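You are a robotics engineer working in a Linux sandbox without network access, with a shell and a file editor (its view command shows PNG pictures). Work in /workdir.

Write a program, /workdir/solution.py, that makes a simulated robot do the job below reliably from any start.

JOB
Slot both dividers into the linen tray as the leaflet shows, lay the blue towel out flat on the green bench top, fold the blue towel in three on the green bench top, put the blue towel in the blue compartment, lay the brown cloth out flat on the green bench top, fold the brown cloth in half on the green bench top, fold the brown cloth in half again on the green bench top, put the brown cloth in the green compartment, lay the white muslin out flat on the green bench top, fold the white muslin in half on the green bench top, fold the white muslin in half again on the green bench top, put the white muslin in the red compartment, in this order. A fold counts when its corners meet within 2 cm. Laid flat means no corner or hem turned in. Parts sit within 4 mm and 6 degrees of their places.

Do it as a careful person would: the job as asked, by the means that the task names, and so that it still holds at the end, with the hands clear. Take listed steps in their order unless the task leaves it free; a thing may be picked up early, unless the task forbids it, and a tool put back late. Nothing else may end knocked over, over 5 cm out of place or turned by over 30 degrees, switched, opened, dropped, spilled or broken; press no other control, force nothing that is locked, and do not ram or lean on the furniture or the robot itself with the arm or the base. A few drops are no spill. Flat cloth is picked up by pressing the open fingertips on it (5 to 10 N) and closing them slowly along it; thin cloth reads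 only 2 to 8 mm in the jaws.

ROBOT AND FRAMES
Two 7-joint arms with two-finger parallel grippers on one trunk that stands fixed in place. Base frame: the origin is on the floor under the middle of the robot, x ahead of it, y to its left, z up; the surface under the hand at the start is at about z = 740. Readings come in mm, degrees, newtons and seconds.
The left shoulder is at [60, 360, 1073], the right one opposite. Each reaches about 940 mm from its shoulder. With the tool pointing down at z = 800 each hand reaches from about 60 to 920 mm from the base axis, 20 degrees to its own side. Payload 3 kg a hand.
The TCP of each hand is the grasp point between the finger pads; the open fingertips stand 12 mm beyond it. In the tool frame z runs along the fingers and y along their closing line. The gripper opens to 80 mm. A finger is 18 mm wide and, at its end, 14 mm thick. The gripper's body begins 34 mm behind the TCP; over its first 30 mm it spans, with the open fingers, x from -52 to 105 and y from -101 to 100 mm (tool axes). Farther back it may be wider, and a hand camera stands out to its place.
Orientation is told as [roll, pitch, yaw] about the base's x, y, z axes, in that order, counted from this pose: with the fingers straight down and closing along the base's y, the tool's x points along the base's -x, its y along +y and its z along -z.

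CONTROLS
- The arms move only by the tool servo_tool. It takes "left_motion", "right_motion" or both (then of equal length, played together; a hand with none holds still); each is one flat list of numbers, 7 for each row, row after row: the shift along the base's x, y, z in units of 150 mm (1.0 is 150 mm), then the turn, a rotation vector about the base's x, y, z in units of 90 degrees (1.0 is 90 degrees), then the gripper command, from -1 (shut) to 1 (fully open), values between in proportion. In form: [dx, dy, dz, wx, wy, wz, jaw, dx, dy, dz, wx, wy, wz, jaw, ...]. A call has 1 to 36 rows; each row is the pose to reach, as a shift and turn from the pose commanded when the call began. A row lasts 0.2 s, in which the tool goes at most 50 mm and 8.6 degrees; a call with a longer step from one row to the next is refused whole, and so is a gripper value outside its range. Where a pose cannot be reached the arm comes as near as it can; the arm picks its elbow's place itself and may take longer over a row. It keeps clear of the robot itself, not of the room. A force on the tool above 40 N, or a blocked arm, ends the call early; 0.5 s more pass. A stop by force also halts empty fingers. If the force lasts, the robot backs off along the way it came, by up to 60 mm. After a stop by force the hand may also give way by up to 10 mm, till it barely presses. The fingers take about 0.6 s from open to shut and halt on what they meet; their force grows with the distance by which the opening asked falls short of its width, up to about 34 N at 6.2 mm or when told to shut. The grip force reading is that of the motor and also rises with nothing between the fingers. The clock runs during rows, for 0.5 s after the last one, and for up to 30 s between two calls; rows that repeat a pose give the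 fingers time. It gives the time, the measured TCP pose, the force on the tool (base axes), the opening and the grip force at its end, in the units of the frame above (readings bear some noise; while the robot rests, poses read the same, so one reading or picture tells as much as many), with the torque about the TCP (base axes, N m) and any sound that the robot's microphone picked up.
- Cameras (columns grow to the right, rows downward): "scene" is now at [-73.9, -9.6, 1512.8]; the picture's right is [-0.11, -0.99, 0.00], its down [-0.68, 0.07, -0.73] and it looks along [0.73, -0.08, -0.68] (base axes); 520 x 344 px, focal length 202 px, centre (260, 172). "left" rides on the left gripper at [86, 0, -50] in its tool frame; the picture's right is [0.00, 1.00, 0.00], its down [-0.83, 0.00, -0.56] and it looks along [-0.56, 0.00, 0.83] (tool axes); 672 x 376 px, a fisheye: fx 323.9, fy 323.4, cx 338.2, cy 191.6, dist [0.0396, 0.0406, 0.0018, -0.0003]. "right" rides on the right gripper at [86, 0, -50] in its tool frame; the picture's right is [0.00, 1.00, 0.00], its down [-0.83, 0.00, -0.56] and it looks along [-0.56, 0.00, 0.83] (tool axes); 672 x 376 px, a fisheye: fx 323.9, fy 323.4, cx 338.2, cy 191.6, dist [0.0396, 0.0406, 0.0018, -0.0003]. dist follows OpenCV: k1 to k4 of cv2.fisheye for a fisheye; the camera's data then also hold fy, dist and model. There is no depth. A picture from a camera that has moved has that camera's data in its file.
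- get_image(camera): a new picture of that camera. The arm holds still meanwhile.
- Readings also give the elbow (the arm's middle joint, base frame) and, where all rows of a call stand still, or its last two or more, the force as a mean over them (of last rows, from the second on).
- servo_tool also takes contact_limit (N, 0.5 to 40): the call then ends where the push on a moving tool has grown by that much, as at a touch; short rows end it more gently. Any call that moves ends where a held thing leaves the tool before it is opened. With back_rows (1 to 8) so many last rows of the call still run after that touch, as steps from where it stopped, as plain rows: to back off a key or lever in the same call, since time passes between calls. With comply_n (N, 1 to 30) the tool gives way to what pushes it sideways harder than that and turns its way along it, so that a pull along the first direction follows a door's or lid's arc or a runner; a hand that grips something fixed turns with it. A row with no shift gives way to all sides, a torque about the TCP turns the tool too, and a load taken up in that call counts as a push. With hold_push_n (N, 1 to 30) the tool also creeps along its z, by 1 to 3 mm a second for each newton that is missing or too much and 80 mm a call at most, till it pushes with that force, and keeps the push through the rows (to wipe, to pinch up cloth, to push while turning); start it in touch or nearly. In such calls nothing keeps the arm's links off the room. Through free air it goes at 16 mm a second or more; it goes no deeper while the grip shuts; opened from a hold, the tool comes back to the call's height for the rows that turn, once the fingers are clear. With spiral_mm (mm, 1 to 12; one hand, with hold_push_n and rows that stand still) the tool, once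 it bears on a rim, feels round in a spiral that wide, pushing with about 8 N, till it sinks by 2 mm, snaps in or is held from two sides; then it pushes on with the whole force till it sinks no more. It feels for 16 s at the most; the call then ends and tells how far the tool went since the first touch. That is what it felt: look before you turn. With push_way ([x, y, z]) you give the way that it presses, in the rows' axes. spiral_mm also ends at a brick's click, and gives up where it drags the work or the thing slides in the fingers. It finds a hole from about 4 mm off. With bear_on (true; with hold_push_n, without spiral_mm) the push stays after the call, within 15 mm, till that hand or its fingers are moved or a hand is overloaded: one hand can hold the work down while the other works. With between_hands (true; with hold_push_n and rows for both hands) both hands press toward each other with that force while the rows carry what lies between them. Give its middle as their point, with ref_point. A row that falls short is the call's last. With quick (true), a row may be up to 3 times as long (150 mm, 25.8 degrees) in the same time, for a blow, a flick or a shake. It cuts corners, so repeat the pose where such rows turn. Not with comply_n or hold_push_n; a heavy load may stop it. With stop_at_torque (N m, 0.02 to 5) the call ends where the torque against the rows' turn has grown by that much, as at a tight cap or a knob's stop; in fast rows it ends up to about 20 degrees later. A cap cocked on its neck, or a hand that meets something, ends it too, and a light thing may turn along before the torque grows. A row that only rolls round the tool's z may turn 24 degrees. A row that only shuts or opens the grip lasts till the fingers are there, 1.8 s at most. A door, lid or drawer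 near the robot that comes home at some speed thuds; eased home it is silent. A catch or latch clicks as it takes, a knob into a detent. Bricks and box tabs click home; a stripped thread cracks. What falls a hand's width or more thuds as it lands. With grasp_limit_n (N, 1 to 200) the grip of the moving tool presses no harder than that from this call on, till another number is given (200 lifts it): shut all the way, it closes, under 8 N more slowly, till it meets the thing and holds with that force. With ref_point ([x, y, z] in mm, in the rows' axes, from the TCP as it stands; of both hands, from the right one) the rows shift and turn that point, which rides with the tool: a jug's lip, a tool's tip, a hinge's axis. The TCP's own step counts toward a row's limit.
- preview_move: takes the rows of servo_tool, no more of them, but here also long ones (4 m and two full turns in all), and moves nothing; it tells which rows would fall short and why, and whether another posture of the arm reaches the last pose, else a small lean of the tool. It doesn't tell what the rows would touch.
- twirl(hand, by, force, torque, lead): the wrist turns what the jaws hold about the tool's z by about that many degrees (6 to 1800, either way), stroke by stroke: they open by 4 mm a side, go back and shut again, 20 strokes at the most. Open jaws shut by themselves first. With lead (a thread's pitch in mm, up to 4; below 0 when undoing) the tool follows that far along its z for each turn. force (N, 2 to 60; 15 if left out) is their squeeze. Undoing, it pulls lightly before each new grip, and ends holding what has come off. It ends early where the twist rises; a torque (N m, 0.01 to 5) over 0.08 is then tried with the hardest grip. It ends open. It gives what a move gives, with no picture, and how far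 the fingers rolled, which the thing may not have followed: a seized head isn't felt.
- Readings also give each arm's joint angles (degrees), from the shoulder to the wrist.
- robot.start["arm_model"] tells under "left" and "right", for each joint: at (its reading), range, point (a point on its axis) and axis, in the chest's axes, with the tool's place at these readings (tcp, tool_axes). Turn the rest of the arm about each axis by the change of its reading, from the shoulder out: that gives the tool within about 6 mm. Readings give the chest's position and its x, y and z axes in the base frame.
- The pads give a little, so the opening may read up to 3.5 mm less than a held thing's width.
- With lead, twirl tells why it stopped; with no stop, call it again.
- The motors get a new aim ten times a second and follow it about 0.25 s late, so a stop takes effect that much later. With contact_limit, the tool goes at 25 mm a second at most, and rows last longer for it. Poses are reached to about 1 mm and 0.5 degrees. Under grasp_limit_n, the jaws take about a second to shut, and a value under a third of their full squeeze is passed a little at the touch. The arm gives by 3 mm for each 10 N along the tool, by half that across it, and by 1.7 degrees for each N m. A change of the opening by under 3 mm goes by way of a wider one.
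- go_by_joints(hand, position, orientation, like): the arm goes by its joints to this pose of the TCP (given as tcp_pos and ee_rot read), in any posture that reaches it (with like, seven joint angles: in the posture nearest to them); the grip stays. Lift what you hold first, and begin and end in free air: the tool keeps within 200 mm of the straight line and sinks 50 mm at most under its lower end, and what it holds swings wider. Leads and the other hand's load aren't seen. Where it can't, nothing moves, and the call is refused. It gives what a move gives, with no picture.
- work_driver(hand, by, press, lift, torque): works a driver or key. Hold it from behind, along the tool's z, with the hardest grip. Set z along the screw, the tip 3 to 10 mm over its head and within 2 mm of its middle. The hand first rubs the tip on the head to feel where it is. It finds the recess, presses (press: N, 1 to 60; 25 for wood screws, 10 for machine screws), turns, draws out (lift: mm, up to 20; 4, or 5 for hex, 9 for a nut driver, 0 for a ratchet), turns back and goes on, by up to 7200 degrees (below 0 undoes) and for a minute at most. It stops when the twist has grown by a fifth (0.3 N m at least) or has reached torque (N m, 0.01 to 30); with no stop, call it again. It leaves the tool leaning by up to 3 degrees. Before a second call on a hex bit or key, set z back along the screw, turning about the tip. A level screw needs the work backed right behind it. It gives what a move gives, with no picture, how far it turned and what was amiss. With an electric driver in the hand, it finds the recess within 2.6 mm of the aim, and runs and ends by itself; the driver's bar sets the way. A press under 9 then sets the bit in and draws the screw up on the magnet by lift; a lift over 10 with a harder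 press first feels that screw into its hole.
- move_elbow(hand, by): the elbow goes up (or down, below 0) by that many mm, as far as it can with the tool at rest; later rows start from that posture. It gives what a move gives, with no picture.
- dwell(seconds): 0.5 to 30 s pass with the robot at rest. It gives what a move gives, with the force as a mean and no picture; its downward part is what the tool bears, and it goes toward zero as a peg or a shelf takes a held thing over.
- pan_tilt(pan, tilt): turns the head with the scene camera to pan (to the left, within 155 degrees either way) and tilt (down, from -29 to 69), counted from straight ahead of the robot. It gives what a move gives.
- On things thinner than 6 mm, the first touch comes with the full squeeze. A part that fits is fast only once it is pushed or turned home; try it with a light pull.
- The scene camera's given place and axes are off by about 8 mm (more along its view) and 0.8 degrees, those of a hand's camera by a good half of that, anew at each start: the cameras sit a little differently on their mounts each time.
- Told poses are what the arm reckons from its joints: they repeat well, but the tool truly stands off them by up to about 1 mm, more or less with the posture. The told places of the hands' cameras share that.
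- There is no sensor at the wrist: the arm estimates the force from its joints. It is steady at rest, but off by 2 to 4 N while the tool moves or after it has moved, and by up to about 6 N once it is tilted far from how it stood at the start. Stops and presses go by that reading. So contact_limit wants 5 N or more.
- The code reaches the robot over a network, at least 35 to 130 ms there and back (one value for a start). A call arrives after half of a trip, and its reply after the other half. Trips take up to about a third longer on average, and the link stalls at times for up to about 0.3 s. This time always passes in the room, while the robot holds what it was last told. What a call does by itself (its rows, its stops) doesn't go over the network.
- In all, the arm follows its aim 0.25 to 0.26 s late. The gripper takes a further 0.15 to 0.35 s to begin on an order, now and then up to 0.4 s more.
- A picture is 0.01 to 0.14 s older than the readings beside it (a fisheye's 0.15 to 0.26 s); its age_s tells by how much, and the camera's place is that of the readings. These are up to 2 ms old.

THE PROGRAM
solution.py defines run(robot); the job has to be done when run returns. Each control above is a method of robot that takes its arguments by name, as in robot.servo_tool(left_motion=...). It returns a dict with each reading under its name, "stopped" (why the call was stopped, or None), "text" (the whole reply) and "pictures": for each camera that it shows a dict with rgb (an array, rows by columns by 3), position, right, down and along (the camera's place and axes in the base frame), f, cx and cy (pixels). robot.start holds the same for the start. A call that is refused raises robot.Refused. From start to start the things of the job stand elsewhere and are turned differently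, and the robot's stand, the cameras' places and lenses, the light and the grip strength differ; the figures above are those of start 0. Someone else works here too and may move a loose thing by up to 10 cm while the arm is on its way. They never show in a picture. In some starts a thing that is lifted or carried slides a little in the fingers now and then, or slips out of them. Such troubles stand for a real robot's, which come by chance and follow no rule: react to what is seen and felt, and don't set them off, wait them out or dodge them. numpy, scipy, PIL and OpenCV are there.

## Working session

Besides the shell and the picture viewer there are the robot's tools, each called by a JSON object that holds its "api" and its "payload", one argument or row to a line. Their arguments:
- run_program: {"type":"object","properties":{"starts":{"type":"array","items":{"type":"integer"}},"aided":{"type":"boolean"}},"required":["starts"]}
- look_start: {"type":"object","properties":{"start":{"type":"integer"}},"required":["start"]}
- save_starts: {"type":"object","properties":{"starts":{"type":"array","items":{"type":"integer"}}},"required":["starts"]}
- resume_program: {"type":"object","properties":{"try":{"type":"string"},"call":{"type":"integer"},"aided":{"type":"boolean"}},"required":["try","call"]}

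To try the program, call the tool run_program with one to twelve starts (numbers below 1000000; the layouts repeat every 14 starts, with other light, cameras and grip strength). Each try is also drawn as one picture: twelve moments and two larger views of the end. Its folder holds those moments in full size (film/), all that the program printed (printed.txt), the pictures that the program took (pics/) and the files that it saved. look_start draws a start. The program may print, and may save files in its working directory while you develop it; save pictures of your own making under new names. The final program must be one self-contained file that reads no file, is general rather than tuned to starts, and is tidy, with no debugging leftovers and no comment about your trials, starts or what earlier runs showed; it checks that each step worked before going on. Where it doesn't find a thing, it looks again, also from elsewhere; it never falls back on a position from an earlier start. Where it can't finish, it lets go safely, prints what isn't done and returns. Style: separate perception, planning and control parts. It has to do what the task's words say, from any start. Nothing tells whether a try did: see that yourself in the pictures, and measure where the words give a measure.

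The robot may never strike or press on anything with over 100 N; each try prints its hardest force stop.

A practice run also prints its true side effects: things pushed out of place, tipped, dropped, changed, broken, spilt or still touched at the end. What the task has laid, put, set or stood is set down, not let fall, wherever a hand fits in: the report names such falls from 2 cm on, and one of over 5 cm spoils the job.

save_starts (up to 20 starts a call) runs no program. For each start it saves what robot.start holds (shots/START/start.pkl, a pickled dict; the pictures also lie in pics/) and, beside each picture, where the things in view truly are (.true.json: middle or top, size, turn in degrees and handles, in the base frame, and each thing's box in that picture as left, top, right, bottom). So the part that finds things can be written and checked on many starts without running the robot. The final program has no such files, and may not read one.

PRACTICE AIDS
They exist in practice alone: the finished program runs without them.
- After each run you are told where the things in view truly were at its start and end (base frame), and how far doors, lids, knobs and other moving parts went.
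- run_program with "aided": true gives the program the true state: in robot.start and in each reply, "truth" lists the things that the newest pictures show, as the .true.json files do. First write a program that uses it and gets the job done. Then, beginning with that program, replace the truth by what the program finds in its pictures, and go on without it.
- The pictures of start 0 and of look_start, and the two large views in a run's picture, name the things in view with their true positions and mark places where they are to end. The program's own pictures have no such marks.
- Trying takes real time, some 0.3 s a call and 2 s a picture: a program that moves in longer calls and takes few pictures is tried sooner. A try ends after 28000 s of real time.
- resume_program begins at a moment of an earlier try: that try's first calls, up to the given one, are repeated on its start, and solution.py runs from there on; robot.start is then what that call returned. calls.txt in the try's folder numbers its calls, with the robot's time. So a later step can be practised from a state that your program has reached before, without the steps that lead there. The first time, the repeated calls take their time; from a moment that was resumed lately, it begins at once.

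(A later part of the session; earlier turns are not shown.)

```bash
cd /workdir/dev; cat p5b_cloth.py harness.py e_dev.py e_j.py mkcal.py; cat e_h.py
```

```text
class ClothWork:
    """Lays one cloth out flat, folds it and puts it in its compartment."""

    def __init__(self, place, cloth):
        self.place, self.cloth = place, cloth
        self.arms, self.hands = place.arms, Handling(place.arms)
        self.middle_y = float(np.clip(place.tray.origin[1] + TRAY_HALF + 310, -70, 0))
        self.front_x = edge_x(place.bench, self.middle_y)
        self.outline = None

    def run(self):
        persist(self.try_once, 4, self.arms.let_go)

    def try_once(self):
        panel = self.lay_flat()
        for layers in self.cloth.folds:
            panel = panel.lengthwise(0.0) if np.ptp(panel.size) > 60 else panel.facing(FRONT)
            if layers == 3:
                panel = self.fold(panel, 0.655).rolled(2)
            panel = self.fold(panel, 1.0)
        self.stow(panel.lengthwise(0.0) if np.ptp(panel.size) > 60 else panel)

    def look(self):
        """Find the cloth's outline, from right above it if it lies off to one side."""
        place = self.place
        for aside in (0, 200, -150):
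            y = self.middle_y + aside
            for _ in range(2):
                views = place.eyes.views_from(overview_poses(y))
                self.outline = find_cloth(list(views.values()), self.cloth.colour, place.tray, place.bench)
                if self.outline is None or abs(self.outline.middle[1] - y) < 200:
                    break
                y = float(np.clip(self.outline.middle[1], -200, 250))
            if self.outline:
                q = Panel.fit(self.outline); log("LOOK", self.cloth.colour, "area %.2f" % self.share, q.middle, "yaw %.1f" % q.yaw, q.sides, "gaps", q.gaps, "wavy %.0f" % q.waviness, truth(self.cloth.name))  # DEV
                return self.outline
        raise GiveUp("it is not to be seen on the bench")

    @property
    def share(self):
        """How much of the cloth lies open."""
        return self.outline.area / np.prod(self.cloth.size)

    def shove(self, pivot, shift, turn=0.0, clear=6.0):
        """Slide the cloth and turn it about a point, and look at it again. Gives the turn made."""
        for shift, turn in ((shift, turn), (shift, 0.0), ((-50.0, 0.0), 0.0)):
            plan = shove_path(self.outline, pivot, np.array(shift), turn * (1.04 if abs(turn) > 20 else 1.0))
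            if plan:
                log("shove", np.array(shift), round(turn), plan[0], plan[1][0].xy)  # DEV
                self.hands.shove(*plan, clear)
                self.look()
                return turn
        raise Setback("it lies out of reach")

    def set_aside(self, x):
        """If the cloth lies in the work place, carry it to the bench's left end."""
        arms, outline = self.arms, self.look()
        if outline.rim[:, 1].min() > self.middle_y + 190:
            return
        spots = (outline.foothold(np.zeros(2)), outline.foothold(np.array([-0.7, 0.7])))
        pinch = best_pinch([o for xy in spots for o in pinch_options("left", xy, 0.0, 60.0, play=90)], 0.0)
        if pinch is None:
            raise GiveUp("it lies out of reach")
        self.hands.pinch({"left": pinch}, outline.middle, 14.0)
        goal = np.array([x, self.place.bench.origin[1] - 120])
        marks = ((pinch.xy, 260), (goal - [40, 0], 260), (goal, 45))
        arms.go({"left": [arms.pose["left"].shifted(up=60)]
                 + [reaching("left", Pose(at_height(xy, BENCH_Z + up), opening=0.0)) for xy, up in marks]})
        self.hands.release(["left"], 60.0)
        if self.look().rim[:, 1].min() < self.middle_y + 150:
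            raise Setback("it still lies in the work place")

    def lay_flat(self):
        """Work on the cloth till it lies flat, and give its panel."""
        self.look()
        shunned, shares, shoves = [], [], 0
        for step in range(30):
            outline, panel = self.outline, Panel.fit(self.outline)
            lack = np.array(self.cloth.size) - panel.lengthwise(0.0).size
            squarish = self.share > 0.86 and panel.gaps.max() < 13 + step / 5 and panel.waviness < 14 + step / 5
            try:
                if np.sum(outline.rim[:, 0] < self.front_x + BENCH_RIM + 6) > 25 and shoves < 3:
                    shoves += 1
                    self.shove(outline.middle, (min(90.0, BACK_LIMIT - outline.rim[:, 0].max()), 0.0))
                elif squarish and lack.max() < 15 + step / 3 and self.share > 0.935 - step / 1000:
                    log("FLAT", len(shares), truth(self.cloth.name))  # DEV
                    return panel
                elif squarish and shoves < 2:
                    shoves += 1
                    way = heading(panel.lengthwise(0.0).yaw + 90 * np.argmax(lack))
                    self.shove(panel.middle, 35 * way * np.sign(way @ ([760, self.middle_y] - panel.middle)))
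                else:
                    stuck = len(shares) >= 3 and max(shares[-2:] + [self.share]) < 0.55
                    move = self.choose_move(shunned, stuck, shoves < 3)
                    if isinstance(move, float):
                        shoves = 3
                        self.shove(outline.middle, [700, self.middle_y] - outline.middle, move, 12.0)
                        continue
                    shares = [] if isinstance(move, Drag) else shares + [self.share]
                    shunned += [tip.xy for tip in ([move.tip] if isinstance(move, Drag) else move.tips.values())]
                    self.drag(move) if isinstance(move, Drag) else self.spread(move)
                    shunned, shoves = [], 0
                    self.look()
            except Setback as setback:
                log("SETBACK", setback)  # DEV
                self.arms.let_go()
                self.look()
        raise GiveUp("it does not come flat")

    def choose_move(self, shunned, stuck, may_turn):
        """The best move that the arms can make; a drag fetches a far cloth and loosens a stuck one."""
        outline = self.outline
        far = dist(outline.middle, (700, self.middle_y)) > 230
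        moves = spreading_moves(outline, self.cloth, shunned, self.front_x + BENCH_RIM + 7)
        if (far or stuck) and self.share < 0.6:
            moves.sort(key=lambda move: not isinstance(move[1], Drag))
        log("tips", [(t.xy.astype(int).tolist(), round(t.angle), round(100 * t.chance), label(self.cloth, t)) for t in outline.tips() if t.angle < 145])  # DEV
        for worth, move in moves:
            if isinstance(move, HemGrip):
                over = {hand: pose.shifted(up=120) for hand, pose in move.pinches.items()}
                lift = lifting_path(move.pinches, self.hanging_span(move))
                if not self.arms.can_follow(together([over, move.pinches] + lift[1::2])):
                    continue
            if may_turn or not isinstance(move, float):
                log("ACT", round(worth, 2), ("turn", round(move)) if isinstance(move, float) else ("drag", label(self.cloth, move.tip)) if isinstance(move, Drag) else ("pair", [label(self.cloth, t) for t in move.tips.values()], move.side))  # DEV
                return move
        return 60.0

    def hanging_span(self, grip):
        gap = Span.of(grip.pinches).gap
        return level_span((670, self.middle_y), self.cloth.size[0] + 20, 90.0, max(gap - 12, 135.0))

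    def spread(self, grip):
        """Hang the cloth up by two tips, pull it taut, and lay it down toward the robot.

        A cloth that hangs by one hem is drawn out over the bench's edge, where that hem falls open.
        """
        arms, (length, width) = self.arms, self.cloth.size
        self.hands.pinch(grip.pinches, self.outline.middle)
        span = self.hanging_span(grip)
        arms.go(together(lifting_path(dict(arms.pose), span)), settle=1)
        gap = self.hands.stretch(span, np.hypot(length, width))
        hem = min((length, width), key=lambda side: abs(gap + 42 - side))
        by_hem = abs(gap + 42 - hem) < 24
        drop = (length + width - hem if by_hem else width) - 45
        end = self.front_x + (-30 if by_hem and self.share > 0.5 and IRON else 60)
        log("taut", round(gap), by_hem, round(end), [arms.width(h) for h in HANDS], truth(self.cloth.name))  # DEV
        ends = level_span((end, self.middle_y), 30, 90.0, gap).upright()
        arms.go(together(laying_path(ends, np.array([-1.0, 0.0]), drop)), (35.0, 8.0))
        self.hands.release(HANDS, 40.0, (-15.0, 0.0))

    def drag(self, move):
        """Hang the cloth up by one tip, and draw it out across the work place."""
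        arms, hand = self.arms, move.hand
        self.hands.pinch({hand: move.pinch}, self.outline.middle)
        drop, way = np.hypot(*self.cloth.size) - 55, np.array([0.0, SIDE[hand]])
        end = np.array([690.0, self.middle_y - 20]) + way * (drop / 2 - 10)
        yaw = jaw_yaw(hand, end, 0.0, arms.pose[hand].yaw)
        lay = together(laying_path({hand: Pose(at_height(end, BENCH_Z + 30), yaw, opening=0.0)}, way, drop, 0.0))
        raised = reaching(hand, arms.pose[hand].but(lean=(0.0, 0.0)).at_z(BENCH_Z + 0.7 * drop))
        arms.go({hand: [arms.pose[hand].shifted(up=45), raised, lay[hand][0]]}, settle=2)
        arms.go({hand: lay[hand][1:]}, (35.0, 8.0))
        self.hands.release([hand], 40.0, 15 * way)

    def move_panel(self, panel, shift, turn):
        """Slide and turn the flat cloth, and give it as it then lies."""
        turned = self.shove(panel.middle, shift, turn)
        seen = Panel.fit(self.outline).facing(panel.yaw + turned)
        in_view = seen.corners[:, 0].min() > self.front_x + BENCH_RIM + 6
        return seen if in_view else panel.matched_at_back(seen)

    def square_up(self, panel):
        """Bring the cloth to the middle of the work place, its front hem toward the robot."""
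        for _ in range(5):
            turn = wrap(self.place.bench.yaw - panel.yaw)
            x = max(self.front_x + 10 + panel.size[0] / 2, 690.0)
            shift = np.array([x, max(self.middle_y, -35.0)]) - panel.middle
            if abs(turn) < 14 and abs(shift[1]) < 45:
                return panel
            panel = self.move_panel(panel, shift, turn)
        raise Setback("it does not come square")

    def overhang(self, whole, by):
        """Slide the cloth till its front hem juts out over the bench's edge."""
        bench = self.place.bench
        for moves in range(4):
            turn = wrap(bench.yaw - whole.yaw)
            hem = whole.moved(np.zeros(2), turn).corners[:2].mean(axis=0)
            short = hem[0] - edge_x(bench, hem[1]) + by
            log("overhang short %.1f turn %.1f" % (short, turn), whole.corners[:2].ravel())  # DEV
            if abs(short) + abs(np.radians(turn)) * whole.size[1] / 2 < 4.5 + moves:
                return whole
            whole = self.move_panel(whole, np.array([-short, 0.0]), turn)
        raise Setback("its hem does not come to the bench's edge")

    def clamp(self, panel, places, toe):
        """Take the front hem between the fingers at these shares of its length; gives the panel."""
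        panel = self.square_up(panel)
        for by in (OVERHANG, OVERHANG + 8):
            panel = self.overhang(panel, by)
            left, right = panel.corners[:2, 1]
            if self.hands.clamp({hand: clamp_paths(hand, self.place.bench, left + share * (right - left), toe)
                                 for hand, share in places.items()}):
                scene(self.place, self.cloth.name, "clamped")  # DEV
                return panel
        raise Setback("the fingers missed its hem")

    def fold(self, panel, share):
        """Carry the front hem over to this share of the cloth's depth, and give the folded cloth."""
        inset, toe = (11.0, 7.0) if panel.size[1] < 200 else (17.0, 0.0)
        panel = self.clamp(panel, {"left": inset / panel.size[1], "right": 1 - inset / panel.size[1]}, toe)
        paths = {}
        for hand, (front, back) in zip(HANDS, panel.corners[[[0, 3], [1, 2]]]):
            start = self.arms.pose[hand].xy
            goal = front + share * (back - front) + [0.0, start[1] - front[1]]
            paths[hand] = turning_path(hand, start, goal, toe)
        self.arms.go(paths, (25.0, 8.0))
        self.hands.release(HANDS, 26.0, (8.0, 0.0))
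        folded = Panel.fit(self.look()).facing(panel.yaw)
        wanted = panel.size * [1 - share / 2, 1.0]
        log("FOLDED", share, "off", folded.size - wanted, truth(self.cloth.name))  # DEV
        if np.abs(folded.size - wanted).max() > 22 or folded.gaps.max() > 22:
            raise Setback("the fold is not neat")
        return folded

    def stow(self, panel):
        """Hang the folded cloth up by its front, and lay it in its compartment."""
        place, arms = self.place, self.arms
        panel = self.clamp(panel, {"right": 0.5}, 0.0)
        lift, carry, lay = stowing_paths(arms.pose["right"].xy, panel.size[0], place.tray.world(self.cloth.place))
        arms.go({"right": lift}, (25.0, 8.0))
        arms.go({"right": carry}, (36.0, 8.0), settle=3)
        scene(self.place, self.cloth.name, "hanging")  # DEV
        arms.go({"right": lay}, GENTLE)
        self.hands.release(["right"], 24.0, (-6.0, 0.0))
        place.look_at_tray(pose_above(place.tray.world((0, self.cloth.place[1] * 0.6)), 300, DIVIDERS[0]))
        log("STOWED", truth(self.cloth.name), place.tray.world(self.cloth.place))  # DEV
import builtins, time as _time, traceback
_log = open('log.txt', 'w'); _T = {}; _S = dict(n=0, t=0.0, w=_time.time())
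np.set_printoptions(precision=1, suppress=True, linewidth=220)
def log(*a):
    builtins.print(f"[{_S['n']:3d} {_S['t']:5.0f}s w{_time.time()-_S['w']:5.0f}]", *a, file=_log); _log.flush()
def truth(name, key=None):
    t = _T.get(name)
    if t is None: return None
    if key: return np.array(t[key])
    if 'own_corners' in t: return (np.array(t['own_corners']).astype(int).tolist(), t.get('lies_open'), t.get('top_z'))
    return {k: t[k] for k in ('centre', 'yaw', 'tilt') if k in t}
class Spy:
    def __init__(s, r): s._r = r; s.start = r.start; s.Refused = r.Refused; s._t(r.start)
    def _t(s, r):
        tr = r.get('truth')
        if tr is not None:
            for t in (tr['things'] if isinstance(tr, dict) else tr): _T[t['name']] = t
    def __getattr__(s, name):
        f = getattr(s._r, name)
        def g(**k):
            try: r = f(**k)
            except s.Refused as e:
                log('REFUSED', name, e); raise
            _S['n'] += 1; s._t(r)
            if name == 'get_image':
                if _T: builtins.print(_S['n'], k['camera'], __import__('json').dumps({n: t for n, t in _T.items() if 'own_corners' in t or 'divider' in n}), file=_tl); _tl.flush()
            elif 't' in r:
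                _S['t'] = r['t']
                hs = [h for h in HANDS if h + '_motion' in k]
                builtins.print(f"   . {_S['n']:3d} {r['t']:6.1f}", name if name != 'servo_tool' else len(k[hs[0] + '_motion']) // 7, {a: b for a, b in k.items() if 'motion' not in a} or '',
                    *[f"{h[0]}{np.array(r[h+'_tcp_pos'])}{np.array(r[h+'_ee_rot']).round()} F{np.array(r[h+'_ft_force']).round()} w{r[h+'_grip_width']} g{r[h+'_finger_force']:.0f}" for h in hs], ('STOP ' + r['stopped'][:110]) if r['stopped'] else '', file=_log); _log.flush()
            return r
        return g
_tl = open('truth.txt', 'w')
def run(robot):
    try: main(Spy(robot))
    except Exception:
        log(traceback.format_exc()); builtins.print(traceback.format_exc()[-600:])
    log('END')
LAYOUT=[(500.5,125.8),(649.6,164.5),(479.3,75.6),(406.3,58.1),(554.2,154.3),(605.7,121.4),(549.4,37.2),(477.4,80.9),(623.3,107.9),(582.6,138.3),(481.6,61.6),(532.2,137.7),(480.0,70.7),(406.4,56.1)]
def layout(robot): return int(np.argmin([dist(robot.start['left_tcp_pos'][:2],q) for q in LAYOUT]))
X,Y=np.eye(2)
def scene(p,name,tag=''):
    p.eyes.robot.get_image(camera='scene'); log(tag,truth(name))
def feasible(p,paths):
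    a=p.arms; rows=a._rows(paths,(400,60),0)
    r=a.robot.preview_move(**{h+'_motion':a._motion(h,rows[:,i]) for i,h in enumerate(paths)})
    ok='fall short' not in r['text']
    if not ok: log('preview',r['text'][:240].replace('\n',' '))
    return ok
def label(cloth,tip):
    K=truth(cloth.name,'own_corners'); d=np.linalg.norm(K[:,:2]-tip.xy,axis=1); i=int(np.argmin(d))
    return i if d[i]<14 and K[i][2]<765 else None
def cams(p,name,tag,hands=HANDS):
    for h in hands: p.eyes.view(h)
    scene(p,name,tag)
IRON=True; FRONT=180.0
def heap_to_tray(p,cloth):
    w=ClothWork(p,cloth); a=p.arms; o=w.look(); h='right'
    g=best_pinch(pinch_options(h,o.middle,0,60,play=90),0); w.hands.pinch({h:g},o.middle,14); t=p.tray.world(cloth.place)
    a.go({h:[a.pose[h].shifted(up=60)]+[reaching(h,Pose(at_height(xy,z),opening=0.)) for xy,z in ((g.xy,1100),(t-[40,0],1100),(t,820))]}); w.hands.release([h],60)
def attempt(f,*a):
    try: f(*a); return True
    except (GiveUp,Setback) as e: log('GIVEUP',e)
    except Exception: log('BUG',traceback.format_exc())
class TimeUp(BaseException): pass
def cap(limit):
    look=ClothWork.look
    def capped(self):
        if _S['t']>limit: raise TimeUp()
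        return look(self)
    ClothWork.look=capped
def main(robot):
    global IRON,FRONT
    n=layout(robot); IRON=n%2==0; FRONT=180.0 if n%4<2 else 0.0; log('LAYOUT',n,IRON,FRONT); cap(470)
    p=Workplace(robot); p.survey(); p.arms.travel({'left':waiting_pose('left')})
    for d in DIVIDERS: attempt(DividerWork(p,d).run)
    try:
        if n<6: attempt(ClothWork(p,CLOTHS[1]).set_aside,885.); order=CLOTHS
        else: attempt(heap_to_tray,p,CLOTHS[0]); order=CLOTHS[1:]
        if n>=9: attempt(ClothWork(p,CLOTHS[1]).set_aside,885.); order=order[::-1]
        for c in order:
            if not attempt(ClothWork(p,c).run): break
    except TimeUp: log('TIMEUP')
# mkcal.py : embed calibrations of the newest runs, by layout, for resumed experiments
import pickle,sys,glob,re
out={}
for run in sys.argv[1:]:
    t,b,c=pickle.load(open(f'/workdir/runs/{run}/cal.pkl','rb'))
    L=lambda d:{k:(v.tolist() if hasattr(v,'tolist') else v) for k,v in d.items()}
    times={int(l.split()[0]):float(l.split()[1]) for l in open(f'/workdir/runs/{run}/calls.txt') if l[0].isdigit()}
    out[run]=(L(t),L(b),{h:L(x) for h,x in c.items()},sorted(set(times.values())))
open('/workdir/dev/e_cal.py','w').write('CAL='+repr(out)+'''
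def resumed(robot):
    run=min(CAL,key=lambda r:min(abs(t-robot.start['t']) for t in CAL[r][3])+(0 if HINT is None else 9*(HINT(robot) not in r)))
    t,b,c,_=CAL[run]; p=Workplace(robot)
    A=lambda d:{k:(np.array(v) if isinstance(v,list) else v) for k,v in d.items()}
    p.tray=Frame(**A(t)); p.bench=Frame(**A(b))
    for h in c: p.eyes.cameras[h].__dict__.update(A(c[h]))
    for h in HANDS: p.arms.pose[h]=p.arms.pose[h].but(yaw=wrap(p.arms.pose[h].yaw+60*SIDE[h])-60*SIDE[h])
    __import__("pickle").dump((p.tray.__dict__, p.bench.__dict__, {h: c.__dict__ for h, c in p.eyes.cameras.items()}), open("cal.pkl", "wb"))
    log('RESUMED',run,robot.start['t']); return p,run
HINT=None
''')
def cams(p,name,tag,hands=HANDS):
    for h in hands: p.eyes.view(h)
    scene(p,name,tag)
def true_box(cloth):
    m,s,t=cv2.minAreaRect(truth(cloth.name,'own_corners')[:,:2].astype(np.float32)); return np.array(m)
def ridge(p,name,G,way,drop,shift,lean=20,z=28,push=7,stretch=0,extra=30):
    a=p.arms; H=list(G)
    if not pinch(p,G,push=push): log('MISSED')
    out={h:(unit(G[h].xy-np.mean([g.xy for g in G.values()],0))*stretch if len(H)>1 else 0*X) for h in H}
    E={h:a.pose[h].shifted(shift+out[h]).at_z(BENCH_Z+z).but(lean=np.array(G[h].lean),opening=0.0) for h in H}
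    S=laying_path(E,way,drop,extra,lean); up={h:reaching(h,a.pose[h].shifted(out[h]).at_z(S[0][h].position[2])) for h in H}
    a.go(together([up]),GENTLE); cams(p,name,'up')
    a.go(together(S),GENTLE); cams(p,name,'down'); release(p,H,30,way*10)
def sides(c,u,v,W,at,op,ins=18):
    return {h:edge_pinch(h,c+u*at+SIDE[h]*v*(W/2-ins),v,op,-90*SIDE[h]) for h in HANDS}

def close_sides(c,u,v,W,at,op,ins=12,lean=20):
    G=sides(c,u,v,W,at,op,ins+4.4); G={h:g.but(lean=-SIDE[h]*v*lean) for h,g in G.items()}
    return {h:g.at_z(BENCH_Z+fingertip_depth(g)) for h,g in G.items()}
def stow_centre(p,cloth,o,axis,op=76):
    a=p.arms; name=cloth.name; c,u,v,L,W=axes_of(o,axis); G=edge_pinch('right',c+u*13,v,op,60)
    pinch(p,{'right':G},push=9,above=12); q=a.pose['right']
    a.go({'right':[q.shifted(up=110)]},GENTLE); cams(p,name,'lifted',['right'])
    t=p.tray.world(cloth.place)+q.xy-c; e=reaching('right',q.but(position=at_height(t,TRAY_FLOOR_Z+20),lean=(0,0)))
    a.go({'right':[reaching('right',e.at_z(870))]},(40,8)); a.go({'right':[e]},SLOW); cams(p,name,'in',['right']); release(p,['right'],60)
    p.view_from(pose_above(p.tray.world((0,cloth.place[1]*0.6)),300,DIVIDERS[0])); log('STOWED',truth(cloth.name),p.tray.world(cloth.place))

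def pitched(h,pos,pitch,inward,op,yaw0=0.):
    """fingers pointing `pitch` ahead of straight down, closing in that plane, toed in"""
    ax=rotation([0,0,yaw0])@rotation([0,-pitch,0])@Pose(np.zeros(3),-90.*SIDE[h],-SIDE[h]*Y*inward).axes
    return Pose.from_axes(pos,ax,-90.*SIDE[h],op)
def overhang(p,cloth,o,y,out=23,tag='FOLD0'):
    out+=BACK[0]-12; c,u,v,L,W=axes_of(o,X); m=c-u*L/2; goal=np.array([edge_x(p,y)-out,y]); k=out+16
    slide(p,m+u*k,u,goal+(k-2)*X-(m+u*k),wrap(p.bench.yaw-bearing(u)),hand='right')
    o=look(p,cloth,tag); c,u,v,_,W=axes_of(o,X); return c,u,v,L,W,c[0]+_/2
BACK=[]
def feel_edge(p,y):
    a=p.arms; h='left'; P=lambda dx,z,k=90:pitched(h,np.array([edge_x(p,y)+dx,y,z]),k,0,0.,p.bench.yaw)
    a.travel({'right':waiting_pose('right'),h:P(-60,890,70)}); a.go({h:[P(-60,760),P(-50,727),P(-30,727)]},settle=2)
    st=a.follow({h:[P(-5,727)]},CREEP,contact_limit=7); log('felt',a.pose[h].position,edge_x(p,y),st); BACK.append(edge_x(p,y)-a.pose[h].position[0])
    a.go({h:[P(-50,727),P(-60,760),P(-60,890,70)]})
def clamp(p,name,ys,inward=0.,z=741.5):
    a=p.arms; back=BACK[0]+6+inward*0.13
    P=lambda h,dx,dz,pitch=90:pitched(h,np.array([edge_x(p,ys[h])-back+dx,ys[h],z+dz]),pitch,inward,70.,p.bench.yaw)
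    goals={h:waiting_pose(h) for h in HANDS}; goals.update({h:P(h,-40,150,70).shifted(Y*SIDE[h]*inward*2) for h in ys})
    a.travel(goals); Q={h:[P(h,-42,20),P(h,-38,0),P(h,-14,0)] for h in ys}; feasible(p,Q); a.go(Q)
    st=a.follow({h:[P(h,1.5,0)] for h in ys},SLOW,contact_limit=10)
    a.shut(list(ys)); log('clamp',st and st[:50],{h:(a.width(h),a.pose[h].position-P(h,0,0).position) for h in ys},truth(name))
    return {h:a.pose[h].position for h in ys}
def turn_over(p,name,S,end_x,inward=0.,recline=12,z=28):
    a=p.arms; P=[]
    def at(h,x,zz,pitch):
        for k in np.arange(pitch,95,2.):
            q=pitched(h,np.array([x,S[h][1],zz]),k,inward,0.,p.bench.yaw)
            if in_reach(h,q,2): break
        return q
    P=[{h:at(h,S[h][0]+1,765,90) for h in S}]
    for f in np.linspace(0,1,13)[2:]:
        P.append({h:at(h,S[h][0]+(end_x-S[h][0])*(1-np.cos(np.pi*f))/2,742+(z-2)*f+0.38*(end_x-S[h][0])*max(np.sin(np.pi*f),0)**0.8,np.interp(f,[0,0.12,0.55,0.85,1],[90,84,15,-recline,-recline])) for h in S})
    feasible(p,together(P[::2])); a.go(together(P),(25,8)); cams(p,name,'down',list(S))
    a.follow({h:[a.pose[h].but(opening=26.)] for h in S})
    a.follow({h:[reaching(h,a.pose[h].shifted(X*8,up=14)),reaching(h,a.pose[h].shifted(X*10,up=70))] for h in S},GENTLE)
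def stow_over(p,cloth,S,length,recline=35):
    a=p.arms; name=cloth.name; t=p.tray.world(cloth.place); u=heading(p.tray.yaw); x,y,_=S['right']; h='right'
    Q=lambda xy,z,k:pitched(h,at_height(xy,z),k,0,0.,p.tray.yaw)
    a.go({h:[Q([x,y],765,90),Q([x+25,y],740+length*0.7,75),Q([x+length*0.5,y],800+length,60)]},(25,8)); cams(p,name,'lifted',[h])
    end=t-u*(length/2-14); D=length-20
    P=[Q(end+u*D*f,z,k) for f,z,k in ((0.95,800+length,55),(0.95,746+length-8,55),(0.75,746+length-32,52),(0.4,746+length*0.5,45),(0,795,recline))]
    feasible(p,{h:P}); a.go({h:P[:1]},(40,8)); a.go({h:P[1:]},GENTLE); cams(p,name,'in',[h])
    a.follow({h:[a.pose[h].but(opening=24.)]}); a.follow({h:[a.pose[h].shifted(-u*8,up=16),a.pose[h].shifted(-u*14,up=90)]},GENTLE)
    p.view_from(pose_above(p.tray.world((0,cloth.place[1]*0.6)),300,DIVIDERS[0])); log('STOWED',truth(cloth.name),p.tray.world(cloth.place))
def stow_top(p,cloth,o,toward,target,floor,op=68,tag='TOP'):
    a=p.arms; name=cloth.name; c,u,v,L,W=axes_of(o,toward); h='right'
    G=edge_pinch(h,c-u*(L/2-29),v,op,90); pinch(p,{h:G},push=9,above=10); q=a.pose[h].but(opening=0.0)
    a.go({h:[q.shifted(u*25,up=60),q.shifted(u*60,up=L+5)]},GENTLE); cams(p,name,'lifted',[h])
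    E={h:q.but(position=at_height(target-u*(L/2-29),floor+20))}
    a.go(together(laying_path(E,-u,L-40,extra=20)),GENTLE); cams(p,name,'down',[h]); release(p,[h],50,-u*4)
    return look(p,cloth,tag)
def main(robot):
    p,run=resumed(robot); cloth=CLOTHS[1]; name=cloth.name; scene(p,name)
    c=true_box(cloth); slide(p,c+[0,105],Y,np.array([700,-20])-c)
    feel_edge(p,230); o=look(p,cloth); c,u,v,L,W,far=overhang(p,cloth,o,-20)
    turn_over(p,name,clamp(p,name,{h:c[1]+SIDE[h]*(W/2-24) for h in HANDS}),far-24)
    o=look(p,cloth,'FOLD1'); c,u,v,L,W=axes_of(o,Y)
    slide(p,c,u,np.array([700,0])-c,-bearing(u)*1.06,hand='right')
    o=look(p,cloth,'FOLD1'); c,u,v,L,W,far=overhang(p,cloth,o,0,tag='FOLD1')
    turn_over(p,name,clamp(p,name,{h:c[1]+SIDE[h]*(W/2-16) for h in HANDS},20,742.5),far-26,20,recline=8)
    o=look(p,cloth,'FOLD2'); o=stow_top(p,cloth,o,X,np.array([690,-30]),BENCH_Z,tag='FOLD2')
    c,u,v,L,W,far=overhang(p,cloth,o,-60,tag='FOLD2')
    stow_over(p,cloth,clamp(p,name,{'right':c[1]},0,744),L)
```

```bash
cd /workdir/dev
cat lg.sh seq.py | head -60; cat e_cal.py | cut -c1-300 | head -3; ls ../runs | tr '\n' ' '; ls ../runs/015_start6 ../runs/022*; grep -n "FLAT\|LAYOUT" ../runs/023_start*/log.txt | cut -c1-200
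```

```text
#!/bin/bash
# lg.sh rundir [width] : log lines without call lines
grep -v '^ ' $1/log.txt | sed -e 's/Frame(origin=array(//g; s/np.float64//g; s/array//g; s/\(\.[0-9][0-9]\)[0-9]*/\1/g' | cut -c1-${2:-170}
# seq.py out colour|auto half scale run... : one row per run, the overview pictures
__name__='x'
exec(open('/workdir/dev/t_seg.py').read())
out,half,sc=sys.argv[1],float(sys.argv[2]),float(sys.argv[3]); rows=[]
import re
for spec in sys.argv[4:]:
    run,_,sl=spec.partition(':'); run='runs/'+run
    tray,bench,cams,es=load_run(run); r=[]
    L={int(m.group(1)):m.group(2) for m in re.finditer(r'^\[ *(\d+) [^\]]*\] (?:LOOK|FOLD\d) (\w+)',open(run+'/log.txt').read(),re.M)}
    P=[(a,b) for a,b in overview_pairs(es) if b['call'] in L]
    if sl: P=eval('P['+sl.replace('~',':')+']')
    for a,b in P:
        c=[c for c in CLOTHS if c.colour==L[b['call']]][0]; V=[view_of(e,cams) for e in (a,b)]; o=find_cloth(V,c.colour,tray,bench)
        im=draw(o,V[0] if o.middle[1]>0 else V[1],b['truth'].get(c.name),half,sc,tips=[t for t in o.tips() if t.angle<140]); cv2.putText(im,f"{run[-8:]} {b['call']}",(2,10),0,0.35,(0,0,0),1); r.append(im)
    rows.append(np.hstack(r))
W=max(r.shape[1] for r in rows); save(out,np.vstack([np.pad(r,((0,2),(0,W-r.shape[1]),(0,0))) for r in rows]))
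CAL={'015_start6': ({'origin': [755.8767645765693, -624.1503459182752], 'yaw': -0.11431469214899745}, {'origin': [541.32390465297, 342.9522147123879], 'yaw': -0.09407371841756888}, {'left': {'mount': [1.2182441660308454, 1.1447855068692643, 6.83000882023309, 0.11005108297214308, -0.01963698575190253
def resumed(robot):
    run=min(CAL,key=lambda r:min(abs(t-robot.start['t']) for t in CAL[r][3])+(0 if HINT is None else 9*(HINT(robot) not in r)))
002_start0 003_start0 003_start3 003_start6 004_start0 004_start3 004_start6 005_start0 005_start1 005_start2 005_start3 005_start4 005_start5 005_start6 005_start7 006_start2 006_start7 007_start1 007_start3 007_start5 007_start7 008_start0 008_start1 008_start12 008_start13 008_start3 008_start8 009_start0 009_start1 009_start12 009_start13 009_start5 009_start8 010_start1 010_start13 010_start3 010_start5 010_start8 011_start10 011_start2 011_start4 011_start9 012_start0 012_start1 012_start10 012_start11 012_start2 012_start3 012_start4 012_start5 012_start6 012_start7 012_start8 012_start9 013_start8 014_start7 015_start0 015_start1 015_start10 015_start11 015_start2 015_start3 015_start4 015_start5 015_start6 015_start7 015_start8 015_start9 016_start6 017_start6 018_start6 019_start6 020_start6 021_start6 022_start6 023_start0 023_start1 023_start10 023_start11 023_start2 023_start3 023_start4 023_start5 023_start6 023_start7 023_start8 023_start9 ../runs/015_start6:
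cal.pkl
calls.txt
film
film.png
log.txt
pics
printed.txt
solution.py
truth.txt

../runs/022_start6:
cal.pkl
calls.txt
film
film.png
log.txt
pics
printed.txt
solution.py
truth.txt
../runs/023_start0/log.txt:1:[  0     0s w    0] LAYOUT 0 True 180.0
../runs/023_start1/log.txt:1:[  0     0s w    0] LAYOUT 1 False 180.0
../runs/023_start10/log.txt:1:[  0     0s w    0] LAYOUT 10 True 0.0
../runs/023_start10/log.txt:153:[152   240s w  543] FLAT 2 ([[629, -195, 751], [889, -187, 753], [899, 78, 744], [633, 60, 744]], 0.95, 756.0)
../runs/023_start10/log.txt:210:[201   323s w  692] FLAT 0 ([[606, -199, 755], [860, -184, 753], [863, 81, 744], [599, 54, 741]], 0.96, 755.0)
../runs/023_start10/log.txt:309:[289   468s w  943] FLAT 1 ([[633, -191, 753], [889, -190, 753], [902, 75, 744], [630, 66, 744]], 0.97, 756.0)
../runs/023_start11/log.txt:1:[  0     0s w    0] LAYOUT 11 False 0.0
../runs/023_start2/log.txt:1:[  0     0s w    0] LAYOUT 2 True 0.0
../runs/023_start3/log.txt:1:[  0     0s w    0] LAYOUT 3 False 0.0
../runs/023_start4/log.txt:1:[  0     0s w    0] LAYOUT 4 True 180.0
../runs/023_start5/log.txt:1:[  0     0s w    0] LAYOUT 5 False 180.0
../runs/023_start6/log.txt:1:[  0     0s w    0] LAYOUT 6 True 0.0
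../runs/023_start6/log.txt:174:[162   290s w  674] FLAT 3 ([[639, 65, 747], [906, 56, 741], [895, -210, 741], [622, -197, 742]], 0.97, 749.0)
../runs/023_start6/log.txt:222:[203   363s w  795] FLAT 0 ([[597, 58, 749], [861, 67, 741], [871, -198, 741], [600, -209, 741]], 0.96, 749.0)
../runs/023_start7/log.txt:1:[  0     0s w    0] LAYOUT 7 False 0.0
../runs/023_start7/log.txt:169:[156   268s w  572] FLAT 3 ([[553, 61, 741], [560, -201, 741], [818, -213, 741], [802, 48, 741]], 0.93, 755.0)
../runs/023_start8/log.txt:1:[  0     0s w    0] LAYOUT 8 True 180.0
../runs/023_start8/log.txt:298:[277   463s w 1013] FLAT 6 ([[895, 66, 741], [886, -193, 766], [632, -213, 741], [623, 59, 743]], 0.98, 766.0)
../runs/023_start9/log.txt:1:[  0     0s w    0] LAYOUT 9 False 180.0
```

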